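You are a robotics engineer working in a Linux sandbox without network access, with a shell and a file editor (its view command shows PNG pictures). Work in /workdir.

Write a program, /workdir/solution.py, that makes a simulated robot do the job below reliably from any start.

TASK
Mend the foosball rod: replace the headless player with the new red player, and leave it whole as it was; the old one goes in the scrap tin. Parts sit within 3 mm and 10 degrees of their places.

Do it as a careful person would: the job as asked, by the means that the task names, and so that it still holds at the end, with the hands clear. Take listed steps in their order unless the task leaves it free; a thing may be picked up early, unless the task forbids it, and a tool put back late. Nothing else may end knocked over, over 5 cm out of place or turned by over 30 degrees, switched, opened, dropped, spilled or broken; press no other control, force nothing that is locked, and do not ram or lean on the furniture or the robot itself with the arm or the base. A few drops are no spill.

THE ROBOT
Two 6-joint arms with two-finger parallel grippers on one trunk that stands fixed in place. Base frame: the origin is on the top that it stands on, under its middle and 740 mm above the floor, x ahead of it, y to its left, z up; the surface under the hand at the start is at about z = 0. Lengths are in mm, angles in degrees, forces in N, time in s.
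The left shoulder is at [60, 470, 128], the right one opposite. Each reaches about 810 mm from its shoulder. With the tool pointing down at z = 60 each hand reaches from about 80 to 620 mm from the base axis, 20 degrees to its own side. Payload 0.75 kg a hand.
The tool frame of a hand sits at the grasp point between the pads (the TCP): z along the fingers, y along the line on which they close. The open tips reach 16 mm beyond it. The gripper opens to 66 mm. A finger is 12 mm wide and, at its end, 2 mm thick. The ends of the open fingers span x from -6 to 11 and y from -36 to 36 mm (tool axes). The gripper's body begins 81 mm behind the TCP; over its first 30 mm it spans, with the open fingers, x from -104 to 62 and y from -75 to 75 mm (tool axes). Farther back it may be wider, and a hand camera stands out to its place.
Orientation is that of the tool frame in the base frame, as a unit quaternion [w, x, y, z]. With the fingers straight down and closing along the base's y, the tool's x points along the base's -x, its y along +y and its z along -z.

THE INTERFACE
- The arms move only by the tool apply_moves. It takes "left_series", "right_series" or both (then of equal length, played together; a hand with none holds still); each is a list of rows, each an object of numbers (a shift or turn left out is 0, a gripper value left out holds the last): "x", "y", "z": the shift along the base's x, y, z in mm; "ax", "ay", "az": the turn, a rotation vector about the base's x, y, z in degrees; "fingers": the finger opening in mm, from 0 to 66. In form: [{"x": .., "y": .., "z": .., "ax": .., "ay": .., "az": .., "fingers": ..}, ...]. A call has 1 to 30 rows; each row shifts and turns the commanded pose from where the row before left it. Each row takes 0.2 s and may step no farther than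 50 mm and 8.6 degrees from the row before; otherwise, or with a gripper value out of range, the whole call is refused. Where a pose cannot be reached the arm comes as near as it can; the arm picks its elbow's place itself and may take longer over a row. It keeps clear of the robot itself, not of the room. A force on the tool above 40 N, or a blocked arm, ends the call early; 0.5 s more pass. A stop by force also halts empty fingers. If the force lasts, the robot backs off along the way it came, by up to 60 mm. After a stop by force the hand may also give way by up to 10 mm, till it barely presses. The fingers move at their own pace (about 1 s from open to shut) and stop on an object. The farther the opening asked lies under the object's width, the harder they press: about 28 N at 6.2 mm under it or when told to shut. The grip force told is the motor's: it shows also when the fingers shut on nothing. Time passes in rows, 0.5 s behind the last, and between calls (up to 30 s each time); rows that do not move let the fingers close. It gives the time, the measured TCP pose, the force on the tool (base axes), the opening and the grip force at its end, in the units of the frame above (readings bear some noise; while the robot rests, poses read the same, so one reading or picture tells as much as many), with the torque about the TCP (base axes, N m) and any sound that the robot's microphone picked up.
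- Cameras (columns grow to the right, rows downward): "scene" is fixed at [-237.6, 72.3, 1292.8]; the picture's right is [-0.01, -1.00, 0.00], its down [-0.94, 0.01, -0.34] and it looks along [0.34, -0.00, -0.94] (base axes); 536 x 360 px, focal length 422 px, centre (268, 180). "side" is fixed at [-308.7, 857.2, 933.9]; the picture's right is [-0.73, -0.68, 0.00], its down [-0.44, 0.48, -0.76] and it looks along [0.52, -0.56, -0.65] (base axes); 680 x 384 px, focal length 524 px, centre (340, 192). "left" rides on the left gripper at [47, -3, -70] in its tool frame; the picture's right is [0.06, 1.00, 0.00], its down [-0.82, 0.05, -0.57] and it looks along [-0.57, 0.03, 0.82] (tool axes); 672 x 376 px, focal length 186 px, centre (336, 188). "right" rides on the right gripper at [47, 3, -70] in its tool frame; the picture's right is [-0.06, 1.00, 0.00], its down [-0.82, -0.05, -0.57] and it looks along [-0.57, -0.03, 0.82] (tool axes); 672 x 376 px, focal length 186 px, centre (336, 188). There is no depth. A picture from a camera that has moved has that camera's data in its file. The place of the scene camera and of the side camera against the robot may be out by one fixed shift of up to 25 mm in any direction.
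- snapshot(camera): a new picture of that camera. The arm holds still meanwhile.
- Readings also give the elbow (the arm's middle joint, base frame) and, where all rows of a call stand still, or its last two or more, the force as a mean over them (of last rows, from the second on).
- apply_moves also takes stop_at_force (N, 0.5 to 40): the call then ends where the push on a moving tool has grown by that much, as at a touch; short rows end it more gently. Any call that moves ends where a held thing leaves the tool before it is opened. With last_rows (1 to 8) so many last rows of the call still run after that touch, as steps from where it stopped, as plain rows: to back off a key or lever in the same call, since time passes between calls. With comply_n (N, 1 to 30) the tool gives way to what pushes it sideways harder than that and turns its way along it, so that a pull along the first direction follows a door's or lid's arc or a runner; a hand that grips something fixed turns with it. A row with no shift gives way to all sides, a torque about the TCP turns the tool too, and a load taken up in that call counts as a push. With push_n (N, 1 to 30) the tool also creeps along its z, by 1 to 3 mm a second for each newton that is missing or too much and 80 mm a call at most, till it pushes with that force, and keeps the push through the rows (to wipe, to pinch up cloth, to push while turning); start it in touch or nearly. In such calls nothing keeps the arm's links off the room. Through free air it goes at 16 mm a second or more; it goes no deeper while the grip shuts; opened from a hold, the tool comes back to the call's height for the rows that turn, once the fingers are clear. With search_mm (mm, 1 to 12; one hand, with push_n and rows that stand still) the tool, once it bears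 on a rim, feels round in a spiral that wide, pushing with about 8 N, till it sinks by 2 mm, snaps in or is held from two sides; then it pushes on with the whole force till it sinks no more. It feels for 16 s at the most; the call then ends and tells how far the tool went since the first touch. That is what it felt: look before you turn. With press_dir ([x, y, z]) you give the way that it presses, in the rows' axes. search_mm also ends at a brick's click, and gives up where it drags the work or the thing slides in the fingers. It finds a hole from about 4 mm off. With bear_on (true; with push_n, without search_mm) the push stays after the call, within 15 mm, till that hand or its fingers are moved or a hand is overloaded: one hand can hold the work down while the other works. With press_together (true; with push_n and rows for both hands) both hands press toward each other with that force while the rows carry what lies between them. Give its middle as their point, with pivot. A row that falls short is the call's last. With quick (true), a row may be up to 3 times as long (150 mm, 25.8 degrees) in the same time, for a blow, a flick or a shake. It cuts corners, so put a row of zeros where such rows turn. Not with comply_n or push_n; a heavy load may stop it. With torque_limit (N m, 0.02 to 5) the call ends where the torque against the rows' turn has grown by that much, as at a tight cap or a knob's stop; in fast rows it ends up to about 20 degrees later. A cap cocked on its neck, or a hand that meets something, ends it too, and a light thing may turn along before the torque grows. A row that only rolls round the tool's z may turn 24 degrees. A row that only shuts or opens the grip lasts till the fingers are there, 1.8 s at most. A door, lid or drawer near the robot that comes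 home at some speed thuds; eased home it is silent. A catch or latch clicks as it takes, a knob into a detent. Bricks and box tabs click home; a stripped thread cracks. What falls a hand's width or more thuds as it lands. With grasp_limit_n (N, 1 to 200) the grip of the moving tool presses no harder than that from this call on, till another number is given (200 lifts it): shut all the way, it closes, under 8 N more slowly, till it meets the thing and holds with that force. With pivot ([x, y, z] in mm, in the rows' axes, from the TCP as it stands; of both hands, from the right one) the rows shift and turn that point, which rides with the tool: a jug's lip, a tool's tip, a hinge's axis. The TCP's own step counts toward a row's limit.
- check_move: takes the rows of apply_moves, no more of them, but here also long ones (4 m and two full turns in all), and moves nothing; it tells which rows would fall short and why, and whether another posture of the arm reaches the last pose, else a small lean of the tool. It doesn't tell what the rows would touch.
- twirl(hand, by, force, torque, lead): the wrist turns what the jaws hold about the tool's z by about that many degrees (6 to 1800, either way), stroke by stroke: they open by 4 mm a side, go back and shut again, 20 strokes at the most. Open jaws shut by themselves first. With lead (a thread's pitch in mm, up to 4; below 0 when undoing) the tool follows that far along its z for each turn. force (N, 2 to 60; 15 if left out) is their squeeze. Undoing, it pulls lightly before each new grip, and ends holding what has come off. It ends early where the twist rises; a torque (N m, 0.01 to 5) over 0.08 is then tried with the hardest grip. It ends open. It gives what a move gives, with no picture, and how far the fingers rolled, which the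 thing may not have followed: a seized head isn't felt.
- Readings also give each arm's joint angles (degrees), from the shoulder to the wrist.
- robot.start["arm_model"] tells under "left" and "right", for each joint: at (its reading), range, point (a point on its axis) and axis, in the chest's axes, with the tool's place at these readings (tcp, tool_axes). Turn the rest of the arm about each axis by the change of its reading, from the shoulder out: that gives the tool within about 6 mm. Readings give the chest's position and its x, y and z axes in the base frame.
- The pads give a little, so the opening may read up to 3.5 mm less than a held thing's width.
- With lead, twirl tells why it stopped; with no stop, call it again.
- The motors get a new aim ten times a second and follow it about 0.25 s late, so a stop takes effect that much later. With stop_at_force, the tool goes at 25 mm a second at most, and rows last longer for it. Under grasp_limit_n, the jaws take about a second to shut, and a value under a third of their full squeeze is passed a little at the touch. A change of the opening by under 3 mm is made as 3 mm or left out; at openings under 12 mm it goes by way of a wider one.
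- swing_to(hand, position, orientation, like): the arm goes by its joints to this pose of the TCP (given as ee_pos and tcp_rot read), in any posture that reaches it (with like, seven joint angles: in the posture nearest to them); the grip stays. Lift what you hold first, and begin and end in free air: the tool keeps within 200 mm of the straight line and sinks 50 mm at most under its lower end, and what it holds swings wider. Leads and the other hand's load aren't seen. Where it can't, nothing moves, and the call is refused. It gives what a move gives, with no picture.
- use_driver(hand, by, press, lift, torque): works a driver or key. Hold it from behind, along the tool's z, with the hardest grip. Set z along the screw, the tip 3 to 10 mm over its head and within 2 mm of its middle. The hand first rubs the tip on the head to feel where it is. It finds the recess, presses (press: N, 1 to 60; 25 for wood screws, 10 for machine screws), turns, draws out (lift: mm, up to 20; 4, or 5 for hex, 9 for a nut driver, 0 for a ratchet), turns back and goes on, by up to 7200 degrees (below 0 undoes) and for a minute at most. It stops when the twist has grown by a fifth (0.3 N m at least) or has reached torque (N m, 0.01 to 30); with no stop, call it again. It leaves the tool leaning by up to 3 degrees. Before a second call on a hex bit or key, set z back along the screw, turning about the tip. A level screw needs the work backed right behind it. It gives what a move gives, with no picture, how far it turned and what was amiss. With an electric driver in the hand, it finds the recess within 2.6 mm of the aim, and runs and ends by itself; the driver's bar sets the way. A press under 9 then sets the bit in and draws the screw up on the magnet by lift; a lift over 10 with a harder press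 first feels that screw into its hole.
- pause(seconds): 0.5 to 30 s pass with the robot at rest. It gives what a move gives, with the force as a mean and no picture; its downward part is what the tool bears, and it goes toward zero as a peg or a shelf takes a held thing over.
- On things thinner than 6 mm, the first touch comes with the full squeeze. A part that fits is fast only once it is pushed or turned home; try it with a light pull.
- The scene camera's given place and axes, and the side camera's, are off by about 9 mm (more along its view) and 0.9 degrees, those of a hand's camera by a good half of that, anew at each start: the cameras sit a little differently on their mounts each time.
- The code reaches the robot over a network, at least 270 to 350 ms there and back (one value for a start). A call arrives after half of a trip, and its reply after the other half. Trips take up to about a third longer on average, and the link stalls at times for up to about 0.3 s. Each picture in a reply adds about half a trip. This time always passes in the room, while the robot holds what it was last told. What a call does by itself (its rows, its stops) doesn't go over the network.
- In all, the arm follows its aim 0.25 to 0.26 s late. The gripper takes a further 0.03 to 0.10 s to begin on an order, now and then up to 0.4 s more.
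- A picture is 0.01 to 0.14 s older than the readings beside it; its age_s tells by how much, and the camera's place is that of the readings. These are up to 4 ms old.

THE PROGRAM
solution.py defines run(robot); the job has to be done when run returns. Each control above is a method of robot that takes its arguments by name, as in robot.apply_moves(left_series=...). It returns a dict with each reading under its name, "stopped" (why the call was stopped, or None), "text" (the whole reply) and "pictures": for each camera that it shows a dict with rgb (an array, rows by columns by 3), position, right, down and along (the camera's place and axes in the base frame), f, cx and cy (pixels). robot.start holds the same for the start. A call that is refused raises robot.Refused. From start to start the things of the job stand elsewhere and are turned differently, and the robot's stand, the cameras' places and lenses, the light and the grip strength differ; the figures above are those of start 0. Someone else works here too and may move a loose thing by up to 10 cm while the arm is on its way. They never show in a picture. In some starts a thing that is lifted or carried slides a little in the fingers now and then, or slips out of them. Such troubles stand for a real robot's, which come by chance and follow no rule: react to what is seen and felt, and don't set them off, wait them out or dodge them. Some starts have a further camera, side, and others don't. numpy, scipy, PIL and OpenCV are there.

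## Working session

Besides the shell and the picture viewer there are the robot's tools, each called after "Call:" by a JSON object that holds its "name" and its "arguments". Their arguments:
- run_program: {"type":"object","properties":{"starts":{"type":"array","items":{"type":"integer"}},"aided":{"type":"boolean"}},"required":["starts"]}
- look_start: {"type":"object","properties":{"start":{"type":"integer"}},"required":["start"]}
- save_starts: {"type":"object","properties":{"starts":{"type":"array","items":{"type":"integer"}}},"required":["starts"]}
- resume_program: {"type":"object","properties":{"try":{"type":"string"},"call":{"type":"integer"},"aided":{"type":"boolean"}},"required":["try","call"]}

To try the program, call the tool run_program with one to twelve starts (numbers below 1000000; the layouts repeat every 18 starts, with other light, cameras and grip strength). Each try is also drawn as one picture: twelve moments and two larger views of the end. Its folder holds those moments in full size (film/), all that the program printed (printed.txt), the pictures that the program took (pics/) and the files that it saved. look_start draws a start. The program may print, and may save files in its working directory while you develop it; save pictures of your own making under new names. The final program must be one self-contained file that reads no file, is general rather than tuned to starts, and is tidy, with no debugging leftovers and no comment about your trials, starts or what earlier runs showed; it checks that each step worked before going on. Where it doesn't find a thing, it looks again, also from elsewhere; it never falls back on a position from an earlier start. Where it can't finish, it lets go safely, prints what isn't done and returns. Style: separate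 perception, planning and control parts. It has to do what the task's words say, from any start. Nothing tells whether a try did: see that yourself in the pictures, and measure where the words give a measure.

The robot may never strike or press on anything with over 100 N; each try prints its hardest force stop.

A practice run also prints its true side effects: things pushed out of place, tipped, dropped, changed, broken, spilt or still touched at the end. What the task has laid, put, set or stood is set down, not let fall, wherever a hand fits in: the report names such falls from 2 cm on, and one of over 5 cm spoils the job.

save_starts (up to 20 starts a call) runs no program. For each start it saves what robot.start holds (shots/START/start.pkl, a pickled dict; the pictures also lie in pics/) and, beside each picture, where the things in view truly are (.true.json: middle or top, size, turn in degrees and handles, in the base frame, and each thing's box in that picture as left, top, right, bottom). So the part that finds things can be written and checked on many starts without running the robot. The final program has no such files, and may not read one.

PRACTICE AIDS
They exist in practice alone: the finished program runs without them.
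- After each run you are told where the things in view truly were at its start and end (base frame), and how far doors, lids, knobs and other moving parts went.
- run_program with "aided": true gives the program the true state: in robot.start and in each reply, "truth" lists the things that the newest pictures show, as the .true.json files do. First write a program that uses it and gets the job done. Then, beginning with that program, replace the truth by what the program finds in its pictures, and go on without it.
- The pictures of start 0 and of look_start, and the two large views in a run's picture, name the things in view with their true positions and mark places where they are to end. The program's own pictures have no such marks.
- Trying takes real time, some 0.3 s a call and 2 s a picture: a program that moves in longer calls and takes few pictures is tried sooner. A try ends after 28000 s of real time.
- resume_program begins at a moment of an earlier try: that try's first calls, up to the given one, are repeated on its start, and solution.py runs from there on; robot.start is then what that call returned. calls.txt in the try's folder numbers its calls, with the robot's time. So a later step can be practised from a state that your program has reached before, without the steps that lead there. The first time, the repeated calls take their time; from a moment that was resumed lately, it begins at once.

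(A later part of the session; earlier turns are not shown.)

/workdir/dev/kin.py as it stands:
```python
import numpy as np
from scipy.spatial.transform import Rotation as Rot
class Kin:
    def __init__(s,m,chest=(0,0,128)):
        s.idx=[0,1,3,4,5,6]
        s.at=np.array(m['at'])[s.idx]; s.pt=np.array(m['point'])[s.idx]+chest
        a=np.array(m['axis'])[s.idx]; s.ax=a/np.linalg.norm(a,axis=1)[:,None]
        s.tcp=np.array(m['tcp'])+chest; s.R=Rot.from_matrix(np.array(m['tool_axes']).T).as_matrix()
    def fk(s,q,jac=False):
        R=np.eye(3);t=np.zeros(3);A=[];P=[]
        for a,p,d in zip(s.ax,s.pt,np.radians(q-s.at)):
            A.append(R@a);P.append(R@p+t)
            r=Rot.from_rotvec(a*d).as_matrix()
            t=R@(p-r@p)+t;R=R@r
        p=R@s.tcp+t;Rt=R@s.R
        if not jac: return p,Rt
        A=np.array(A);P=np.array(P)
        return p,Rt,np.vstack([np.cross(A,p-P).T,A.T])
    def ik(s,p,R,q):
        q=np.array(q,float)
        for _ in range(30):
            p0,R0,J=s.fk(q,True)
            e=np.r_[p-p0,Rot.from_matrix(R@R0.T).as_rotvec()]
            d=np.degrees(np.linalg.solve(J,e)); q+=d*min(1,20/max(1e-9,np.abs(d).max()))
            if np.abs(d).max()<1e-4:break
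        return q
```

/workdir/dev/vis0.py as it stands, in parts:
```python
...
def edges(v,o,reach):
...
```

```bash
mkdir -p /workdir/src; cd /workdir; cat > src/a_geom.py <<'E'
"""Mend the foosball rod: swap the headless player for the new one.

Lengths are in mm and angles in degrees; poses are 4 x 4 matrices.
"""
import cv2
import numpy as np
from scipy.spatial import ConvexHull
from scipy.spatial.transform import Rotation


class Trouble(Exception):
    """A step has not worked and cannot be put right."""


# ======================================================================
# Geometry
# ======================================================================

UP = np.array([0.0, 0.0, 1.0])


def pose(p=(0, 0, 0), R=None):
    T = np.eye(4)
    T[:3, 3] = p
    if R is not None:
        T[:3, :3] = R
    return T


def inv(T):
    return pose(-T[:3, :3].T @ T[:3, 3], T[:3, :3].T)


def apply(T, points):
    return np.asarray(points, float) @ T[:3, :3].T + T[:3, 3]


def rot(vector):
    return Rotation.from_rotvec(np.array(vector, float), degrees=True).as_matrix()


def rotvec(R):
    return Rotation.from_matrix(R).as_rotvec(degrees=True)


def spin(angle):
    return rot([0, 0, angle])


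def wrap(angle):
    return (angle + 180.0) % 360.0 - 180.0


def heading(vector):
    return float(np.degrees(np.arctan2(vector[1], vector[0])))


def norm(vector):
    return float(np.linalg.norm(vector))


def shifted(T, shift):
    return pose(T[:3, 3] + shift, T[:3, :3])


def raised(T, height):
    return shifted(T, height * UP)


def at_height(T, z):
    return raised(T, z - T[2, 3])


def step_between(A, B):
    """The shift and the turn, in the outer axes, that take pose A to pose B."""
    return np.r_[B[:3, 3] - A[:3, 3], rotvec(B[:3, :3] @ A[:3, :3].T)]


def stepped(T, step):
    return pose(T[:3, 3] + step[:3], rot(step[3:]) @ T[:3, :3])


def cross_matrix(v):
    return np.array([[0, -v[2], v[1]], [v[2], 0, -v[0]], [-v[1], v[0], 0]])


def tool_axes(yaw, lean=0.0):
    """Fingers down, the camera looking towards yaw; the tips lean that way too."""
    return spin(yaw) @ rot([0, -lean, 0]) @ np.diag([-1.0, 1.0, -1.0])


class Kinematics:
    """The six working joints of one arm, in the base frame."""

    JOINTS = [0, 1, 3, 4, 5, 6]

    def __init__(self, model, chest):
        self.zero = np.array(model["at"])[self.JOINTS]
        self.limits = np.array(model["range"])[self.JOINTS]
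        self.points = apply(chest, np.array(model["point"])[self.JOINTS])
        axes = np.array(model["axis"])[self.JOINTS] @ chest[:3, :3].T
        self.axes = axes / np.linalg.norm(axes, axis=1, keepdims=True)
        tool = Rotation.from_matrix(np.array(model["tool_axes"]).T).as_matrix()
        self.tool = chest @ pose(model["tcp"], tool)
        self.shoulder = self.points[1]

    def chain(self, q):
        """The tool's pose, its Jacobian (per degree) and a point of each joint."""
        turns = Rotation.from_rotvec(self.axes * (q - self.zero)[:, None], degrees=True)
        T, axes, points = np.eye(4), [], []
        for axis, point, R in zip(self.axes, self.points, turns.as_matrix()):
            axes.append(T[:3, :3] @ axis)
            points.append(apply(T, point))
            T = T @ pose(point - R @ point, R)
        T = T @ self.tool
        axes, points = np.array(axes), np.array(points)
        return T, np.vstack([np.radians(np.cross(axes, T[:3, 3] - points)).T, axes.T]), points

    def forward(self, q):
        return self.chain(q)[0]

    def inverse(self, T, seed):
        """The joint angles near seed that give pose T, or None."""
        q = np.array(seed, float)
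        for _ in range(40):
            now, J, _ = self.chain(q)
            miss = step_between(now, T)
            if np.abs(miss).max() < 0.002:
                return q
            change = np.linalg.solve(J.T @ J + 1e-5 * np.eye(6), J.T @ miss)
            q += change * min(1.0, 20.0 / np.abs(change).max())
        return None

    def margin(self, q):
        """How far the nearest joint is from the end of its range."""
        return float(np.minimum(q - self.limits[:, 0], self.limits[:, 1] - q).min())
E
cat > src/e_arm.py <<'E'


# ======================================================================
# Control
# ======================================================================

class Arm:
    """Moves one arm in the frame of its own readings.

    Friction keeps each joint behind its aim, by one amount as it rises and
    by another as it falls. Both are learnt on the way and added to the aim.
    """

    FIRST_LAG = np.array([[0.2, 0.3, 0.1, 0.5, 0.6, 0.3],
                          [-0.2, -1.8, -1.0, -0.5, -0.2, -0.3]])
    MOST_LAG = np.array([0.8, 3.2, 2.8, 1.2, 1.8, 1.2])

    def __init__(self, robot, side):
        self.robot, self.side = robot, side
        start = robot.start
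        chest = pose(start["chest position"], np.array(start["chest axes"]).T)
        self.kin = Kinematics(start["arm_model"][side], chest)
        self.lag = self.FIRST_LAG.copy()
        self.note(start)
        self.aim = self.pose.copy()

    def note(self, reply):
        w, x, y, z = reply[self.side + "_tcp_rot"]
        self.gap = reply[self.side + "_finger_gap"]
        self.force = np.array(reply[self.side + "_wrist_force"])
        self.stopped = reply["stopped"]
        self.q = np.array(reply[self.side + "_joint angles"])[Kinematics.JOINTS]
        self.locate(pose(reply[self.side + "_ee_pos"], Rotation.from_quat([x, y, z, w]).as_matrix()))

    def locate(self, T):
        self.pose = T
        q = self.kin.inverse(T, self.q)
        if q is not None:
            self.q = q

    def send(self, aims, fingers=None, rest=0, **options):
        """Plays a series of aims; tells whether it ran to its end."""
        rows = []
        for aim in aims:
            step = step_between(self.aim, aim)
            count = max(1, int(np.ceil(max(norm(step[:3]) / 48, norm(step[3:]) / 8.3))))
            rows += [dict(zip(("x", "y", "z", "ax", "ay", "az"), map(float, step / count)))
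                     for _ in range(count)]
            self.aim = aim
        rows += [{"x": 0.0} for _ in range(rest)]
        if fingers is not None:
            rows[0]["fingers"] = float(fingers)
        for first in range(0, len(rows), 30):
            self.note(self.robot.apply_moves(**{self.side + "_series": rows[first:first + 30]}, **options))
            if self.stopped:
                self.aim = self.pose.copy()
                return False
        return True

    def follow(self, path, learn=True, rest=1, **options):
        """Runs through the poses of path, one a row."""
        q_aim = self.kin.inverse(self.aim, self.q)
        q_aim = self.q.copy() if q_aim is None else q_aim
        q, held, way, aims = self.q, self.q.copy(), np.zeros(6), []
        for T in path:
            q = self.kin.inverse(T, q)
            if q is None or self.kin.margin(q) < 0.5:
                raise Trouble("a pose is out of the arm's reach")
            moves = (np.abs(q - held) > 0.03) | ((q - held) * way > 0)
            way = np.where(moves, np.sign(q - held), way)
            held = np.where(moves, q, held)
            q_aim = np.where(moves, q + np.where(way > 0, self.lag[0], self.lag[1]), q_aim)
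            aims.append(self.kin.forward(q_aim))
        done = self.send(aims, rest=rest, **options)
        if done and learn:
            lag = np.clip(q_aim - self.q, -self.MOST_LAG, self.MOST_LAG)
            self.lag[0] = np.where(way > 0, lag, self.lag[0])
            self.lag[1] = np.where(way < 0, lag, self.lag[1])
        return done

    def line(self, goal, pace=30.0, via=(), **options):
        """Goes in straight lines, pace mm a row at most, and eases into the goal."""
        path, last = [], self.pose
        for corner in [*via, goal]:
            step = step_between(last, corner)
            rows = max(norm(step[:3]) / pace, norm(step[3:]) / 7.0)
            marks = [rows]
            if corner is goal:
                marks = [rows - left for left in (0.6, 0.2, 0.0) if left < 0.7 * rows] or marks
            marks = [*np.linspace(0, marks[0], int(np.ceil(marks[0])) + 1)[1:-1], *marks]
            path += [stepped(last, step * (mark / rows if rows else 1.0)) for mark in marks]
            last = corner
        return self.follow(path, **options)

    def settle(self, goal, tolerance=0.4, tries=5):
        """Corrects till the reading agrees with the goal."""
        for _ in range(tries):
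            miss = step_between(self.pose, goal)
            if norm(miss[:2]) < tolerance and abs(miss[2]) < 2 * tolerance and norm(miss[3:]) < 1.5 * tolerance:
                return True
            if not self.line(goal, pace=10.0):
                break
        return False
E
cat > dev/e3.py <<'E'
import os
def run(robot):
    np.set_printoptions(precision=2,suppress=True,linewidth=200)
    print(os.getcwd(),os.path.exists('/workdir/dev/kin.py'),os.cpu_count())
    c=np.array([t for t in robot.start['truth'] if t['name']=='yellow end cap'][0]['centre']);c[2]=0
    a=Arm(robot,'left')
    def go(p,yaw,n=0,**k):
        G=pose(c+p,tool_axes(yaw));a.line(G,**k);print(p,step_between(G,a.pose),a.force,a.stopped)
        for i in range(n):
            a.line(G,pace=10);print('      ',step_between(G,a.pose),a.force)
        return G
    go([130,50,350],-90,3)
    G=go([130,0,260],-90,4)
    for s in (1,3,6):
        a.note(robot.pause(seconds=s));print('pause',step_between(G,a.pose),a.force)
    print(a.lag)
    for p in([130,0,257],[130,0,254],[130,0,251],[131,0,251],[131,1,251],[130,0,251],[130,0,248],[130,0,240],[130,0,220],[130,0,190],[130,0,160],[130,0,165],[130,0,200],[130,0,260]):
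        go(p,-90,1,pace=6)
    go([130,0,40],-90,3);go([130,0,20],-90,2,pace=5);print(a.lag)
    go([130,0,300],-90,2);go([0,0,300],-90,3);print(a.lag)
E
cat src/a_geom.py src/e_arm.py dev/e3.py > solution.py
```

```text
(no output)
```

Call:
{"name": "run_program", "arguments": {"starts": [2], "aided": true}}

```text
start 2: the program crashed; ended at 0 s after 0 calls; force stops 0; side effects: none; picture: runs/004_start2/film.png
truly, at the start (base frame, mm): rubber buffer middle [240.0, 100.0, 69.0], turned -90.0 degrees; red player middle [240.0, 112.0, 90.0], turned -90.0 degrees; white spacer middle [240.0, 100.0, 117.0], turned -90.0 degrees; red player middle [190.0, -19.0, 14.0], turned 160.0 degrees; white spacer middle [240.0, 100.0, 171.0], turned -90.0 degrees; red player middle [240.0, 112.0, 197.0], turned -90.0 degrees; rubber buffer middle [240.0, 101.0, 219.0], turned -90.0 degrees; yellow end cap middle [240.0, 100.0, 238.0], turned -90.0 degrees; headless player middle [240.0, 122.0, 144.0], turned -90.0 degrees; foot scrap top [290.0, -170.0, 4.0], turned -90.0 degrees; yellow dip pot middle [150.0, -300.0, 19.0], turned -83.0 degrees; foosball rod leaflet middle [626.0, 439.0, 133.0], turned -97.0 degrees; scrap tin middle [290.0, -170.0, 14.0], turned -90.0 degrees
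truly, at the end (base frame, mm): rubber buffer middle [240.0, 100.0, 69.0], turned -90.0 degrees; red player middle [240.0, 112.0, 90.0], turned -90.0 degrees; white spacer middle [240.0, 100.0, 117.0], turned -90.0 degrees; red player middle [190.0, -19.0, 14.0], turned 160.0 degrees; white spacer middle [240.0, 100.0, 171.0], turned -90.0 degrees; red player middle [240.0, 112.0, 197.0], turned -90.0 degrees; rubber buffer middle [240.0, 101.0, 219.0], turned -90.0 degrees; yellow end cap middle [240.0, 100.0, 238.0], turned -90.0 degrees; headless player middle [240.0, 122.0, 144.0], turned -90.0 degrees; foot scrap top [290.0, -170.0, 4.0], turned -90.0 degrees; yellow dip pot middle [150.0, -300.0, 19.0], turned -83.0 degrees; foosball rod leaflet middle [626.0, 439.0, 133.0], turned -97.0 degrees; scrap tin middle [290.0, -170.0, 14.0], turned -90.0 degrees
/workdir/runs/004_start2 True 2
Traceback (most recent call last):
  File "solution.py", line 251, in run
    go([130,50,350],-90,3)
    ~~^^^^^^^^^^^^^^^^^^^^
  File "solution.py", line 247, in go
    G=pose(c+p,tool_axes(yaw));a.line(G,**k);print(p,step_between(G,a.pose),a.force,a.stopped)
                               ~~~~~~^^^^^^^
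  File "solution.py", line 229, in line
    return self.follow(path, **options)
           ~~~~~~~~~~~^^^^^^^^^^^^^^^^^
  File "solution.py", line 204, in follow
    raise Trouble("a pose is out of the arm's reach")
<run_path>.Trouble: a pose is out of the arm's reach
```

```bash
cd /workdir; head -32 runs/004_start2/printed.txt
```

```text
/workdir/runs/004_start2 True 2
Traceback (most recent call last):
  File "solution.py", line 251, in run
    go([130,50,350],-90,3)
    ~~^^^^^^^^^^^^^^^^^^^^
  File "solution.py", line 247, in go
    G=pose(c+p,tool_axes(yaw));a.line(G,**k);print(p,step_between(G,a.pose),a.force,a.stopped)
                               ~~~~~~^^^^^^^
  File "solution.py", line 229, in line
    return self.follow(path, **options)
           ~~~~~~~~~~~^^^^^^^^^^^^^^^^^
  File "solution.py", line 204, in follow
    raise Trouble("a pose is out of the arm's reach")
<run_path>.Trouble: a pose is out of the arm's reach
```

```bash
cd /workdir; sed -i 's/go(\[130,50,350\],-90,3)/go([130,70,300],-90,3)/; s/go(\[130,0,300\],-90,2)/go([130,0,285],-90,2)/' dev/e3.py; cat src/a_geom.py src/e_arm.py dev/e3.py > solution.py
```

```text
(no output)
```

Call:
{"name": "run_program", "arguments": {"starts": [2], "aided": true}}

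```text
start 2: the program ran to its end; ended at 98 s after 54 calls; force stops 0; side effects: none; picture: runs/005_start2/film.png
truly, at the start (base frame, mm): rubber buffer middle [240.0, 100.0, 69.0], turned -90.0 degrees; red player middle [240.0, 112.0, 90.0], turned -90.0 degrees; white spacer middle [240.0, 100.0, 117.0], turned -90.0 degrees; red player middle [190.0, -19.0, 14.0], turned 160.0 degrees; white spacer middle [240.0, 100.0, 171.0], turned -90.0 degrees; red player middle [240.0, 112.0, 197.0], turned -90.0 degrees; rubber buffer middle [240.0, 101.0, 219.0], turned -90.0 degrees; yellow end cap middle [240.0, 100.0, 238.0], turned -90.0 degrees; headless player middle [240.0, 122.0, 144.0], turned -90.0 degrees; foot scrap top [290.0, -170.0, 4.0], turned -90.0 degrees; yellow dip pot middle [150.0, -300.0, 19.0], turned -83.0 degrees; foosball rod leaflet middle [626.0, 439.0, 133.0], turned -97.0 degrees; scrap tin middle [290.0, -170.0, 14.0], turned -90.0 degrees
truly, at the end (base frame, mm): rubber buffer middle [240.0, 100.0, 69.0], turned -90.0 degrees; red player middle [240.0, 112.0, 90.0], turned -90.0 degrees; white spacer middle [240.0, 100.0, 117.0], turned -90.0 degrees; red player middle [190.0, -19.0, 14.0], turned 160.0 degrees; white spacer middle [240.0, 100.0, 171.0], turned -90.0 degrees; red player middle [240.0, 112.0, 197.0], turned -90.0 degrees; rubber buffer middle [240.0, 101.0, 219.0], turned -90.0 degrees; yellow end cap middle [240.0, 100.0, 238.0], turned -90.0 degrees; headless player middle [240.0, 122.0, 144.0], turned -90.0 degrees; foot scrap top [290.0, -170.0, 4.0], turned -90.0 degrees; yellow dip pot middle [150.0, -300.0, 19.0], turned -83.0 degrees; scrap tin middle [290.0, -170.0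, 14.0], turned -90.0 degrees
.  -13.4   4. ]
[131, 1, 251] [-1.5  -0.2   1.8   0.08 -0.08 -0.16] [ 16.7 -20.   10.3] None
       [ 0.2   1.2  -3.4   0.41  0.24 -0.16] [-2.7  4.1 -0.1]
[130, 0, 251] [-1.4   0.1  -0.1   0.08  0.24 -0.16] [-13.8  18.  -11.5] None
       [ 0.8  -1.4  -0.2  -0.41 -0.24  0.16] [ 3.6 -4.5  6.9]
[130, 0, 248] [ 0.4   0.6   2.2   0.   -0.16  0.08] [ 15.1 -18.8   8.2] None
       [-0.9   1.2   0.9   0.24  0.08 -0.  ] [ 13.5 -15.6   7.5]
[130, 0, 240] [-0.5   0.    0.9   0.   -0.16 -0.16] [ 16.8 -19.5  10.5] None
       [ 0.9  -1.1  -0.4  -0.57 -0.24 -0.  ] [ 1.9 -2.   4.1]
[130, 0, 220] [ 0.1  -0.3   0.   -0.24 -0.08 -0.16] [ 15.1 -17.2   7.9] None
       [ 0.8  -0.9   0.1  -0.41 -0.24 -0.16] [-10.5  12.6  -5.6]
[130, 0, 190] [-0.6   0.7   0.3  -0.08 -0.08 -0.16] [ 15.  -17.    6.3] None
       [ 0.   -0.1   1.6   0.   -0.16  0.32] [-10.9  14.8  -7.5]
[130, 0, 160] [ 0.7   0.4   0.6   0.16  0.16 -0.16] [ 1.  -1.4  5.8] None
       [ 0.3   0.8  -2.3   0.16  0.16 -0.16] [  8.8 -10.    0.1]
[130, 0, 165] [-0.2  -0.3   2.2  -0.16 -0.   -0.32] [-0.2  0.8 -6.8] None
       [-0.3  -0.1   0.2  -0.16 -0.    0.08] [ 3.4 -2.9  4.8]
[130, 0, 200] [ 0.   -0.5  -1.6   0.    0.   -0.08] [-12.5  15.6  -7. ] None
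       [ 0.6   1.2   0.1   0.24 -0.08  0.16] [ 4.6 -6.8 -3.3]
[130, 0, 260] [-1.3  -2.4   0.3   0.   -0.16 -0.08] [-14.8  18.3 -12.1] None
       [-1.6  -2.5   1.   -0.16 -0.   -0.08] [ 11.5 -13.2   5.6]
[130, 0, 40] [ 1.3   3.3   0.4   0.32  0.   -0.4 ] [-0.9  0.9  4.8] None
       [ 1.5   0.9  -0.5  -0.16 -0.16  0.16] [-0.2  1.2  2.8]
       [ 0.1   0.7  -1.2  -0.16 -0.    0.16] [-5.9  8.6  0.6]
       [-0.6   0.2  -1.2  -0.08  0.08  0.16] [-6.3  8.8  0.2]
[130, 0, 20] [-2.2   0.6  -2.1   0.16  0.32 -0.32] [ 1.7 -2.   4.7] None
       [ 0.5   0.1   2.2  -0.08 -0.24 -0.08] [ 2.6 -3.9 -6.1]
       [ 0.7  -0.6   2.3  -0.24 -0.24  0.16] [-6.7  7.7  2.7]
[[ 0.29  0.52 -0.37 -0.31  0.7   0.51]
 [ 0.06 -1.92 -1.28 -0.66  0.13  0.31]]
[130, 0, 285] [-0.3   0.4  -1.5   0.16  0.32  0.49] [-13.8  17.7 -12.8] None
       [-0.2   0.4  -1.    0.32  0.    0.32] [-4.6  6.9 -3. ]
       [-0.2  -0.8   1.2  -0.08 -0.08 -0.16] [-13.5  16.6 -11.6]
[0, 0, 300] [-1.2   0.4   4.1  -0.16 -0.32  0.16] [  9.1 -17.1  11.3] None
       [-0.5  -1.5  -3.2   0.24  0.08 -0.16] [ -6.8  14.1 -11.5]
       [-0.1   0.6   1.8   0.24  0.08 -0.16] [ 0.5 -2.9 -6.5]
       [ 0.1   0.4   2.1  -0.    0.16  0.08] [  8.1 -18.4  11.2]
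[[-0.02 -0.03  0.62 -0.38  0.08  0.17]
 [-0.19 -2.17 -0.31 -0.42 -0.63 -0.39]]
```

```bash
cd /workdir; head -34 runs/005_start2/printed.txt
```

```text
/workdir/runs/005_start2 True 2
[130, 70, 300] [-0.5   1.7   2.1   0.08  0.24 -0.16] [-11.   10.6 -10.1] None
       [ 0.9   0.1  -2.2  -0.08  0.08 -0.16] [ 4.1 -2.8  6.8]
       [ 0.4  -0.9  -0.1  -0.    0.16  0.4 ] [-12.5  13.1 -13.3]
       [ 0.3  -1.    0.2   0.24 -0.08  0.08] [ 12.  -11.4   5.5]
[130, 0, 260] [-4.5  -2.9  -0.9  -0.57  0.57 -0.32] [-13.4  17.3  -9.2] None
       [ 1.1  -0.6   0.   -0.16 -0.    0.16] [-15.5  16.9 -11.9]
       [-0.2  -0.4  -0.5   0.32  0.   -0.  ] [ 16.2 -19.8  10.7]
       [-0.6  -1.   -1.5   0.08  0.24 -0.16] [ 16.5 -21.2  12.1]
       [ 0.3  -0.2   0.1  -0.16 -0.   -0.  ] [ 16.3 -20.5  10.8]
pause [ 0.3   0.    0.4  -0.16 -0.   -0.  ] [ 14.5 -18.4   9.7]
pause [ 0.1   0.5   1.1  -0.16 -0.16 -0.  ] [ 11.7 -15.6   8.1]
pause [ 0.2   1.    2.5  -0.4  -0.24  0.08] [  9.5 -11.4   4.8]
[[ 0.08  0.1   0.66 -0.49  0.15 -0.11]
 [-0.12 -2.69 -0.49 -0.61 -0.39 -0.3 ]]
[130, 0, 257] [ 0.5   0.5  -5.5   0.4   0.4   0.08] [ 3.7 -4.   6.9] None
       [-0.5   1.5   3.6  -0.32 -0.16  0.16] [ 4.2 -5.2 -2.7]
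[130, 0, 254] [-0.6  -0.1   2.6  -0.08 -0.41 -0.16] [ 2.  -0.8  6.2] None
       [ 1.    0.6  -0.2   0.   -0.16 -0.  ] [ 0.8 -2.   5.9]
[130, 0, 251] [ 0.3   0.3   2.9  -0.16 -0.   -0.08] [ 11.2 -12.    5. ] None
       [-0.1   0.6  -1.8   0.08  0.24 -0.16] [ 18.  -19.6  10. ]
[131, 0, 251] [ 0.6  -1.4  -2.6   0.08  0.24  0.32] [-14.2  17.5 -12.1] None
       [-0.1  -1.   -0.7   0.24 -0.08  0.08] [ 12.  -13.4   4. ]
[131, 1, 251] [-1.5  -0.2   1.8   0.08 -0.08 -0.16] [ 16.7 -20.   10.3] None
       [ 0.2   1.2  -3.4   0.41  0.24 -0.16] [-2.7  4.1 -0.1]
[130, 0, 251] [-1.4   0.1  -0.1   0.08  0.24 -0.16] [-13.8  18.  -11.5] None
       [ 0.8  -1.4  -0.2  -0.41 -0.24  0.16] [ 3.6 -4.5  6.9]
[130, 0, 248] [ 0.4   0.6   2.2   0.   -0.16  0.08] [ 15.1 -18.8   8.2] None
       [-0.9   1.2   0.9   0.24  0.08 -0.  ] [ 13.5 -15.6   7.5]
[130, 0, 240] [-0.5   0.    0.9   0.   -0.16 -0.16] [ 16.8 -19.5  10.5] None
       [ 0.9  -1.1  -0.4  -0.57 -0.24 -0.  ] [ 1.9 -2.   4.1]
[130, 0, 220] [ 0.1  -0.3   0.   -0.24 -0.08 -0.16] [ 15.1 -17.2   7.9] None
       [ 0.8  -0.9   0.1  -0.41 -0.24 -0.16] [-10.5  12.6  -5.6]
[130, 0, 190] [-0.6   0.7   0.3  -0.08 -0.08 -0.16] [ 15.  -17.    6.3] None
```

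```bash
cd /workdir; cat > src/b_shapes.py <<'E'


# ======================================================================
# Shapes
# ======================================================================

COLOURS = {"red": (170, 38, 30), "white": (205, 195, 175), "black": (42, 38, 35),
           "yellow": (205, 165, 25), "blue": (50, 85, 120), "steel": (190, 185, 180),
           "skin": (200, 145, 100), "wood": (175, 135, 85), "grey": (62, 60, 58),
           "handle": (130, 90, 45), "rod": (125, 120, 112)}


class Solid:
    """A convex piece of one colour. A rough one only hides what lies behind it."""

    def __init__(self, points, colour, rough=False, planes=None):
        self.points, self.colour, self.rough = np.asarray(points, float), colour, rough
        if planes is None:
            planes = np.unique(ConvexHull(self.points).equations.round(5), axis=0)
        self.planes = planes
        self.middle = self.points.mean(axis=0)
        self.radius = np.linalg.norm(self.points - self.middle, axis=1).max()

    def moved(self, T):
        normals = self.planes[:, :3] @ T[:3, :3].T
        planes = np.c_[normals, self.planes[:, 3] - normals @ T[:3, 3]]
        return Solid(apply(T, self.points), self.colour, self.rough, planes)


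def placed(solids, T):
    return [solid.moved(T) for solid in solids]


def block(low, high, colour, rounding=0.0, rough=False):
    low, high = np.array(low, float), np.array(high, float)
    signs = np.array([[x, y, z] for x in (-1, 1) for y in (-1, 1) for z in (-1, 1)], float)
    ways = (signs[1:] + 1) / 2
    ways /= np.linalg.norm(ways, axis=1, keepdims=True)
    corner = (high - low) / 2 - rounding + rounding * ways
    return Solid(np.unique(((low + high) / 2 + signs[:, None] * corner).reshape(-1, 3), axis=0), colour, rough)


def turned(profile, colour, at=(0, 0, 0), sides=24, rough=False):
    """A solid of revolution about z, from (radius, z) pairs."""
    a = np.arange(sides) * 2 * np.pi / sides
    rings = [np.c_[r * np.cos(a), r * np.sin(a), np.full(sides, z)] for r, z in profile]
    return Solid(np.vstack(rings) + at, colour, rough)


def dome(middle, radius, start, colour):
    """The part of a ball that lies beyond latitude start, its pole towards x."""
    angles = np.radians(np.linspace(start, 90, 7))
    ball = turned(zip(radius * np.cos(angles), radius * np.sin(angles)), colour, sides=16)
    return ball.moved(pose(middle, rot([0, 90, 0])))


def finger_shapes():
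    """The finger on the tool's +y side, its tip's face at y = 0."""
    wedge = [(4.95, 0, 16), (4.95, 1.5, 16), (-4.95, 0, 16), (-4.95, 1.5, 16), (13.2, 19.6, -25),
             (-26.8, 6.06, -45), (14, 6.06, -45), (-8, 19.6, -25), (0, 30, -45)]
    knuckle = [(11, 14, -10), (14, 50, -22), (22, 50, -40), (22, 6, -35), (-26, 5.5, -42), (-17, 50, -30),
               (-10, 14, -10), (-35, 7, -70), (-25, 60, -70), (25, 60, -60), (25, 7, -60)]
    return np.array(wedge), np.array(knuckle)


FINGERS = {side: [Solid(points * [1, side, 1], "black", rough=bool(i))
                  for i, points in enumerate(finger_shapes())] for side in (-1, 1)}


def fingers_at(gap):
    return [solid.moved(pose([0, side * gap / 2, 0])) for side in (-1, 1) for solid in FINGERS[side]]


def figure(head):
    """A player: its bore is the z axis, its underside z = 0, its head towards x."""
    solids = [block((-14, -9.3, 0), (10.8, 9.3, 28), "red", 1),
              block((-28, -7.4, 4), (-12, 7.4, 24), "white", 2.5),
              block((-49, -4.85, 8.55), (-26, 4.85, 19.45), "red", 2),
              block((-57, -6.75, 0.2), (-47.3, 6.75, 27.8), "black", 1.5)]
    if head:
        solids += [dome((22.8, 0, 14), 9.1, -90, "skin"), dome((22.8, 0, 14), 9.4, 19.7, "black")]
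    return solids


class Kind:
    """One sort of part that goes on the rod."""

    def __init__(self, name, solids, height, width):
        self.name, self.solids, self.height, self.width = name, solids, height, width
        self.round = len(solids) < 4


PLAYER = Kind("player", figure(True), 28.0, 18.6)
HEADLESS = Kind("headless player", figure(False), 28.0, 18.6)
SPACER = Kind("spacer", [turned([(9.1, 0), (9.1, 26)], "white")], 26.0, 18.2)
BUFFER = Kind("buffer", [turned([(12.35, 0), (12.35, 14)], "black")], 14.0, 24.7)
CAP = Kind("end cap", [turned([(10.35, 0), (10.35, 18.6), (7.6, 22)], "yellow")], 22.0, 20.7)

# The rod's axis is z, the table is z = 0 and the players' heads point towards x.
ROD_TOP = 243.0
VICE = [block((-59.6, -44.5, 0), (59.6, 44.5, 7.35), "grey"),
        *(turned([(6.1, 0), (3.7, 2)], "steel", (x, y, 7.35), 12) for x in (-47.2, 47.2) for y in (-32, 32)),
        *(block((x - 9.3, -21.7, 7.35), (x + 9.3, 21.7, 39.6), "blue", 2) for x in (-20.3, 20.3)),
        turned([(14, 7), (14, 55), (10, 62)], "handle", rough=True),
        block((-4, -4, 62), (4, 4, ROD_TOP), "rod", rough=True)]
SEATS = [(BUFFER, 62.0), (PLAYER, 76.0), (SPACER, 104.0), (HEADLESS, 130.0),
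         (SPACER, 158.0), (PLAYER, 184.0), (BUFFER, 212.0), (CAP, 227.0)]
E
cat > src/c_vision.py <<'E'


# ======================================================================
# Perception
# ======================================================================

class View:
    """A picture and the pose of its camera."""

    def __init__(self, picture):
        axes = np.c_[picture["right"], picture["down"], picture["along"]]
        self.pose = pose(picture["position"], Rotation.from_matrix(axes).as_matrix())
        self.focal = picture["f"]
        self.centre = np.array([picture["cx"] - 0.5, picture["cy"] - 0.5])
        self.image = cv2.GaussianBlur(picture["rgb"].astype(np.float32), (0, 0), 0.6)
        self.size = np.array(self.image.shape[1::-1])

    def inward(self, points):
        return (np.asarray(points, float) - self.pose[:3, 3]) @ self.pose[:3, :3]

    def project(self, points):
        P = self.inward(points)
        return P[..., :2] / np.maximum(P[..., 2:], 1.0) * self.focal + self.centre

    def rays(self, pixels):
        return np.c_[(pixels - self.centre) / self.focal, np.ones(len(pixels))] @ self.pose[:3, :3].T

    def on_plane(self, pixels, z):
        """Where the rays of these pixels meet the level z."""
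        rays, eye = self.rays(np.atleast_2d(pixels)), self.pose[:3, 3]
        return eye + rays * ((z - eye[2]) / np.minimum(rays[:, 2], -1e-3))[:, None]

    def inside(self, pixels, border=3):
        return ((pixels > border) & (pixels < self.size - 1 - border)).all(axis=-1)

    def cast(self, solids, pixels):
        """For each pixel, which solid it shows (-1 for none) and how deep."""
        rays, eye = self.rays(pixels), self.pose[:3, 3]
        units = rays / np.linalg.norm(rays, axis=1, keepdims=True)
        depth, who = np.full(len(rays), np.inf), np.full(len(rays), -1)
        for k, solid in enumerate(solids):
            to = solid.middle - eye
            near = np.flatnonzero(to @ to - (units @ to) ** 2 < solid.radius ** 2)
            if not len(near):
                continue
            rate = rays[near] @ solid.planes[:, :3].T
            rate[rate == 0] = 1e-12
            t = -(solid.planes[:, :3] @ eye + solid.planes[:, 3]) / rate
            enter = np.where(rate < 0, t, 0).max(axis=1)
            hit = (enter < np.where(rate > 0, t, np.inf).min(axis=1)) & (enter < depth[near]) & (enter > 0)
            depth[near[hit]], who[near[hit]] = enter[hit], k
        return who, depth


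def sample(image, pixels):
    pixels = pixels.astype(np.float32)
    return cv2.remap(image, pixels[..., 0], pixels[..., 1], cv2.INTER_LINEAR, borderMode=cv2.BORDER_REPLICATE)


class Outline:
    """Points on the visible outlines of some solids, and the change of colour across them."""

    def __init__(self, view, solids, others=(), spacing=2.0):
        rims = [(np.zeros(0, int), np.zeros((0, 3)), np.zeros((0, 2)))]
        for k, solid in enumerate(solids):
            if not solid.rough and view.inward(solid.points)[:, 2].min() > 10:
                points, normals = self.rim(view, solid, spacing)
                rims.append((np.full(len(points), k), points, normals))
        who, points, normals = (np.concatenate(column) for column in zip(*rims))
        pixels = view.project(points)
        seen = view.inside(pixels)
        who, points, normals, pixels = who[seen], points[seen], normals[seen], pixels[seen]

        scene = [*solids, *others]
        hits, depths = view.cast(scene, np.vstack([pixels + d * normals for d in (-1.5, -0.1, 1.5)]))
        (within, at, beyond), depth = hits.reshape(3, -1), depths.reshape(3, -1)[2]
        colours = np.array([COLOURS[solid.colour] for solid in scene] + [COLOURS["wood"]], float)
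        change = colours[beyond] - colours[who]
        contrast = np.linalg.norm(change, axis=1)
        seen = (within == who) & (at == who) & (depth > view.inward(points)[:, 2] - 1) & (contrast > 50)
        self.who, self.points, self.normals = who[seen], points[seen], normals[seen]
        self.pixels, self.contrast = pixels[seen], contrast[seen]
        self.change = change[seen] / self.contrast[:, None]

    @staticmethod
    def rim(view, solid, spacing):
        pixels, depth = view.project(solid.points), view.inward(solid.points)[:, 2]
        i = cv2.convexHull(pixels.astype(np.float32), returnPoints=False)[:, 0]
        j = np.roll(i, -1)
        sides = pixels[j] - pixels[i]
        lengths = np.linalg.norm(sides, axis=1) + 1e-9
        ends = np.r_[0, np.cumsum(lengths)]
        marks = np.arange(spacing / 2, ends[-1], spacing)
        side = np.searchsorted(ends, marks) - 1
        i, j, part = i[side], j[side], (marks - ends[side]) / lengths[side]
        part = (part * depth[i] / (part * depth[i] + (1 - part) * depth[j]))[:, None]
        normals = np.c_[sides[side, 1], -sides[side, 0]] / lengths[side, None]
        return solid.points[i] * (1 - part) + solid.points[j] * part, normals

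    def find_edges(self, view, reach):
        """How far out along its normal each point's edge lies, and how clear it is."""
        t = np.arange(-reach - 1, reach + 1.01, 0.5)
        strips = sample(view.image, self.pixels[:, None] + t[:, None] * self.normals[:, None])
        profile = np.einsum("ntc,nc->nt", strips, self.change)
        slope, t = profile[:, 2:] - profile[:, :-2], t[1:-1]
        best = (slope * np.exp(-0.5 * (t / (1.2 * reach)) ** 2))[:, 1:-1].argmax(axis=1) + 1
        a, b, c = (slope[np.arange(len(best)), best + d] for d in (-1, 0, 1))
        offset = t[best] + 0.5 * np.clip(0.5 * (a - c) / np.minimum(a - 2 * b + c, -1e-6), -1, 1)
        return offset, np.clip(b / (0.15 * self.contrast), 0, 1) ** 2 * (b > 0.05 * self.contrast)


class Fit:
    """Lays the outlines of a body on the edges in a picture.

    The body starts at pose guess; slack says by how much it may be off, along
    and about its own axes. quality is the share of outline that lies on edges.
    """

    def __init__(self, view, solids, guess, slack, others=(), reaches=(6, 4, 3, 2, 2)):
        self.pose, self.quality, self.count = guess.copy(), 0.0, 0
        self.information = np.zeros((6, 6))
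        prior = np.diag(1.0 / np.square(np.array(slack, float)))
        for reach in reaches:
            outline = Outline(view, placed(solids, self.pose), others)
            self.count = len(outline.points)
            if self.count < 8:
                self.quality = 0.0
                return
            offset, clear = outline.find_edges(view, reach)
            normals, local = outline.normals, apply(inv(self.pose), outline.points)
            goal = (outline.pixels * normals).sum(axis=1) + offset
            for narrowing in range(2, 6):
                points = apply(self.pose, local)
                P = view.inward(points)
                miss = goal - (view.project(points) * normals).sum(axis=1)
                pull = np.c_[normals, -(normals * P[:, :2]).sum(axis=1) / P[:, 2]] * view.focal / P[:, 2:]
                pull = pull @ view.pose[:3, :3].T @ self.pose[:3, :3]
                J = np.c_[pull, np.radians(np.cross(local, pull))]
                weight = clear / (1 + (miss * narrowing / reach) ** 2) / max(1.0, reach / 3) ** 2
                self.information = J.T @ (J * weight[:, None])
                so_far = step_between(np.eye(4), inv(guess) @ self.pose)
                change = np.linalg.solve(self.information + prior, J.T @ (weight * miss) - prior @ so_far)
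                self.pose = self.pose @ pose(change[:3], rot(change[3:]))
            self.good = clear * (np.abs(miss) < 1.0)
            self.who = outline.who
            self.quality = float(self.good.mean())


class Calibration:
    """Learns where the fingers truly are, against the vice, for a reading of the arm.

    A Gaussian process: offsets of the joints, of the tool and of the vice's
    assumed place, and a remainder that changes slowly with the pose.
    """

    SPREAD = np.array([0.5, 0.5, 0.5, 2.5, 2.5, 2.5, 4, 3, 3, 1, 1, 1, 30, 30, 1, 0.2, 0.2, 10])
    REMAINDER = np.array([1.0, 1.0, 1.0, 0.25, 0.25, 0.25])
    NOISE = np.array([0.15, 0.15, 0.2, 0.05, 0.05, 0.05])

    def __init__(self, kin, vice):
        self.kin, self.vice = kin, np.array(vice, float)
        self.sights = []

    def features(self, read, seed):
        q = self.kin.inverse(read, seed)
        J = self.kin.chain(seed if q is None else q)[1]
        tool, world = np.kron(np.eye(2), read[:3, :3]), np.eye(6)
        world[:3, 3:] = -np.radians(cross_matrix(read[:3, 3] - self.vice))
        place = np.r_[read[:3, 3] / 120.0, read[:3, :3].ravel() / 1.2]
        return np.hstack([J, tool, world]) * self.SPREAD, place

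    def covariance(self, a, b):
        return a[0] @ b[0].T + np.diag(self.REMAINDER ** 2) * np.exp(-0.5 * np.sum((a[1] - b[1]) ** 2))

    def learn(self, read, seed, true, information):
        noise = np.linalg.inv(information + 1e-4 * np.eye(6)) + np.diag(self.NOISE ** 2)
        self.sights = self.sights[:6] + self.sights[6:][-40:]
        self.sights.append((self.features(read, seed), step_between(read, true), noise))
        K = np.block([[self.covariance(a[0], b[0]) + (a[2] if a is b else 0) for b in self.sights]
                      for a in self.sights])
        self.weights = np.linalg.solve(K, np.concatenate([sight[1] for sight in self.sights]))

    def error(self, read, seed):
        if not self.sights:
            return np.zeros(6)
        here = self.features(read, seed)
        return np.hstack([self.covariance(here, sight[0]) for sight in self.sights]) @ self.weights

    def true(self, read, seed):
        return stepped(read, self.error(read, seed))

    def reading(self, true, seed):
        read = true
        for _ in range(3):
            read = stepped(true, -self.error(read, seed))
        return read
E
cat > dev/dbg.py <<'E'
import pickle,os
np.set_printoptions(precision=2,suppress=True,linewidth=200)
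def draw(v,solids,others=(),size=480,pad=15,k=None,box=None):
    o=Outline(v,solids,others)
    U=o.pixels if len(o.pixels) else np.array([[0,0],v.size])
    lo=np.maximum(U.min(0)-pad,0).astype(int);hi=(U.max(0)+pad).astype(int)
    if box is not None: lo,hi=np.array(box[:2]),np.array(box[2:])
    im=np.clip(v.image[lo[1]:hi[1],lo[0]:hi[0],::-1],0,255).astype(np.uint8)
    if k is None:k=min(8,size/max(im.shape[:2]))
    im=cv2.resize(im,None,fx=k,fy=k,interpolation=cv2.INTER_CUBIC)
    for u in o.pixels: cv2.circle(im,tuple(np.round((u-lo+.5)*k-.5).astype(int).tolist()),1 if k>3 else 0,(0,255,0),-1)
    return im
E
cat > dev/e4.py <<'E'
def run(robot):
    log=[]
    try: go(robot,log)
    finally: pickle.dump(log,open('log.pkl','wb'))
def go(robot,log):
    c=np.array([t for t in robot.start['truth'] if t['name']=='yellow end cap'][0]['centre']);c[2]=0
    W=pose(c,spin(-90))
    a=Arm(robot,'left');cal=Calibration(a.kin,c)
    v=View(robot.start['pictures']['left']);told=inv(a.pose)@v.pose;v.pose=told
    f=Fit(v,fingers_at(a.gap),np.eye(4),(15,15,15,.05,.05,.05),reaches=(25,20,14,10,6,4,3,2))
    mount=inv(f.pose)@told;print('mount',f.quality,mount[:3,3])
    seats=list(SEATS);held=[None]
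    def stand(): return placed(VICE,W)+[s for k,z in seats for s in placed(k.solids,raised(W,z))]
    def now(): return cal.true(a.pose,a.q)
    def look(tag,learn=True,reaches=(6,4,3,2,2),slack=(3,3,3,1,1,1)):
        p=robot.snapshot(camera='left')['pictures']['left'];v=View(p);read=v.pose@inv(told);a.locate(read)
        G=now();v.pose=G@mount;oth=placed(fingers_at(a.gap),G)
        if held[0]:
            k,H=held[0];f=Fit(v,k.solids,G@H,(3,1,3,2,5,3),oth+stand());H=inv(G)@f.pose;held[0]=(k,H)
            print('   held',round(f.quality,2),f.count,H[:3,3],rotvec(H[:3,:3]@tool_axes(0).T));oth+=placed(k.solids,G@H)
        if learn:
            F=pose(G[:3,3]);f=Fit(v,placed(stand(),inv(F)),F,slack,oth,reaches)
            T=F@inv(f.pose)@G
            if f.quality>.55:cal.learn(read,a.q,T,f.information)
            print('   look',tag,round(f.quality,2),f.count,step_between(G,T))
        log.append(dict(tag=tag,pic=p,hand=now(),mount=mount,gap=a.gap,seats=[(k.name,z) for k,z in seats],held=held[0] and (held[0][0].name,held[0][1]),W=W))
    def at(p,yaw=-90,lean=0): return pose(c+p,tool_axes(yaw,lean))
    def go(G,n=0,**k):
        R=cal.reading(G,a.q);a.line(R,**k)
        if n:a.settle(R,1.0,n)
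        print('go',G[:3,3]-c,step_between(G,now()),a.force,a.gap,a.stopped)
    def grip(g,n=5):
        a.send([],fingers=g,rest=n);print('grip',g,a.gap)
    go(at([0,20,320]));look('a',reaches=(16,14,12,10,8,6,4,3,2,2),slack=(20,20,10,4,4,4))
    for G in (at([70,40,290]),at([0,10,285],-50),at([0,0,280])):
        go(G);look('b',reaches=(12,10,8,6,4,3,2,2),slack=(8,8,5,2,2,2))
    park=[[120,60,0],[120,110,0],[-90,70,0],[120,10,0]]
    for n in range(4):
        k,z=seats[-1];zg=z+k.height-min(14,k.height-2)+16
        if n==0:zg=z+3+16
        grip(42,3)
        go(at([0,0,max(zg+18,268)]),pace=15);go(at([0,0,zg]),2,pace=8);look('pre%d'%n)
        grip(0);seats.pop();held[0]=(k,inv(now())@raised(W,z));look('grip%d'%n)
        z0=now()[2,3];lift=ROD_TOP-z+12
        for dz in ([4,10,18,lift] if n==0 else [lift/2,lift]):
            go(at([0,0,z0+dz]),pace=5,learn=False)
        look('off%d'%n)
        go(at([0,0,z0+lift+25]));look('above%d'%n)
        top=z0+lift+25;h=z0-z
        go(at(np.array(park[n])+[0,0,min(top,285)]));go(at(np.array(park[n])+[0,0,h+25]),1);look('low%d'%n,False)
        for dz in (8,3,0,-3):
            go(at(np.array(park[n])+[0,0,h+dz]),pace=4,learn=False)
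        look('down%d'%n,False)
        grip(42);held[0]=None
        go(at(np.array(park[n])+[0,0,h+35]),pace=10);look('left%d'%n,False)
        go(at(np.array(park[n])+[0,0,285]));go(at([0,0,275]));look('rod%d'%n)
    go(at([0,30,262],-90,20));look('rod');go(at([20,30,262],-120,30));look('rod');go(at([0,0,275],-45));look('rod')
E
cat src/[abce]_*.py dev/dbg.py dev/e4.py > solution.py
```

```text
(no output)
```

Call:
{"name": "run_program", "arguments": {"starts": [7], "aided": true}}

```text
start 7: the program ran to its end; ended at 203 s after 122 calls; force stops 0; side effects: none; picture: runs/006_start7/film.png
truly, at the start (base frame, mm): rubber buffer middle [240.0, 200.0, 69.0], turned -90.0 degrees; red player middle [240.0, 212.0, 90.0], turned -90.0 degrees; white spacer middle [240.0, 200.0, 117.0], turned -90.0 degrees; red player middle [477.0, 293.0, 14.0], turned 1.0 degrees; white spacer middle [240.0, 200.0, 171.0], turned -90.0 degrees; red player middle [240.0, 212.0, 197.0], turned -90.0 degrees; rubber buffer middle [240.0, 201.0, 219.0], turned -90.0 degrees; yellow end cap middle [240.0, 200.0, 238.0], turned -90.0 degrees; headless player middle [240.0, 222.0, 144.0], turned -90.0 degrees; foot scrap top [290.0, -70.0, 4.0], turned -90.0 degrees; yellow dip pot middle [150.0, -200.0, 19.0], turned -83.0 degrees
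truly, at the end (base frame, mm): rubber buffer middle [240.0, 200.0, 69.0], turned -90.0 degrees; red player middle [240.0, 212.0, 90.0], turned -90.0 degrees; white spacer middle [240.0, 200.0, 117.0], turned -90.0 degrees; red player middle [477.0, 293.0, 14.0], turned 1.0 degrees; white spacer middle [360.0, 210.0, 13.0], turned -93.0 degrees; red player middle [150.0, 284.0, 14.0], turned -90.0 degrees; rubber buffer middle [361.0, 311.0, 7.0], turned -90.0 degrees; yellow end cap middle [361.0, 260.0, 11.0], turned -90.0 degrees; headless player middle [240.0, 222.0, 143.0], turned -90.0 degrees; foot scrap top [290.0, -70.0, 4.0], turned -90.0 degrees; scrap tin middle [290.0, -70.0, 14.0], turned -90.0 degrees; yellow dip pot middle [150.0, -200.0, 19.0], turned -83.0 degrees
83 -1.77  0.48 -0.1   0.43] [-2.3  6.6 -8.7] 42.3 None
go [  0.   0. 275.] [-1.92 -0.28 -2.24  0.6  -0.01  0.  ] [-8.   7.6 -6.8] 42.3 None
   look rod2 0.92 324 [ 0.01 -0.34  0.41  0.03 -0.03 -0.04]
grip 42 42.3
go [  0.   0. 268.] [ 1.01 -1.28  0.86 -0.22 -0.02  0.02] [ 3.8 -8.6  8. ] 42.3 None
go [  0.   0. 186.] [ 0.31  0.79 -0.93 -0.02 -0.21  0.89] [ 1.3 -1.8  6.5] 42.3 None
   look pre3 0.82 473 [-0.03 -0.11  0.5  -0.02  0.02  0.02]
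grip 0 16.8
   held 0.64 49 [-1.17  0.38 26.01] [-0.05  5.03  0.94]
   look grip3 0.88 399 [ 0.04  0.13 -0.83 -0.04  0.04 -0.04]
go [  0.     0.   232.88] [ 0.52 -0.47 -2.63  0.19  0.39 -0.53] [ 0.1  0.5 -8. ] 16.8 None
go [  0.     0.   281.38] [ 0.89 -0.67 -1.32  0.1   0.3  -0.02] [ -5.5  10.7 -10.3] 16.8 None
   held 0.55 53 [-2.59  0.25 29.33] [0.53 0.65 0.81]
   look off3 0.91 311 [ 0.29  0.33 -0.4  -0.04  0.02 -0.03]
go [  0.     0.   306.38] [ 0.76 -0.94 -1.16  0.18  0.22 -0.09] [ -6.8  10.6 -10.8] 16.8 None
   held 0.61 51 [-2.91  0.01 29.87] [0.71 0.94 0.65]
   look above3 0.93 280 [ 0.15  0.13 -0.27 -0.01  0.04  0.01]
go [120.  10. 285.] [ 0.06  0.78  0.33  0.13  0.34 -0.06] [-13.    9.6  -9.8] 16.8 None
go [120.    10.    51.38] [ 0.24 -0.92  0.71 -0.61 -0.04 -0.21] [ 1.4 -2.5  4.2] 16.8 None
   held 0.36 52 [-2.71  0.11 29.67] [1.11 1.11 0.55]
go [120.    10.    34.38] [-1.5   0.45 -0.75 -0.11  0.28  0.46] [ 2.6 -1.2  5.3] 16.8 None
go [120.    10.    29.38] [-2.15  0.87 -1.82  0.37  0.61 -0.67] [ 1.6 -0.5  4.5] 16.8 None
go [120.    10.    26.38] [-2.08  0.68 -0.03  0.21  0.45 -0.01] [-1.1 -1.4 11.8] 16.8 None
go [120.    10.    23.38] [-1.08 -0.21  2.85 -0.1   0.12  0.15] [ 1.2 -1.1 13.7] 16.8 None
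   held 0.73 53 [-2.21  0.2  29.17] [0.95 1.42 0.33]
grip 42 41.9
go [120.    10.    61.38] [-2.26  1.45 -8.54  0.27  0.55 -0.7 ] [-1.4 -0.1 -8.5] 41.9 None
go [120.  10. 285.] [ 1.52 -0.11  0.04  0.38  0.27  0.91] [-11.3  10.7 -11.1] 41.9 None
go [  0.   0. 275.] [ 1.5   0.07  1.73 -0.05 -0.19 -0.01] [ 8.3 -9.6  9. ] 41.9 None
   look rod3 0.92 314 [ 0.    0.22 -0.43 -0.05  0.03 -0.01]
go [  0.  30. 262.] [-1.07  1.59  1.41  0.01 -0.3   0.26] [ 7.3 -7.8  7. ] 41.9 None
   look rod 0.86 314 [ 0.72 -0.97  0.12  0.    0.14  0.05]
go [ 20.  30. 262.] [-1.06  1.05 -0.74  0.61  0.18  0.35] [-8.2  4.6 -7.3] 41.9 None
   look rod 0.87 272 [-0.08  0.36 -0.14 -0.17  0.15  0.37]
go [  0.   0. 275.] [-0.39 -1.59 -0.15 -1.   -1.02 -0.05] [ -5.6  10.1 -10.1] 41.9 None
   look rod 0.93 300 [ 0.05 -0.19  0.3   0.02 -0.07  0.03]
```

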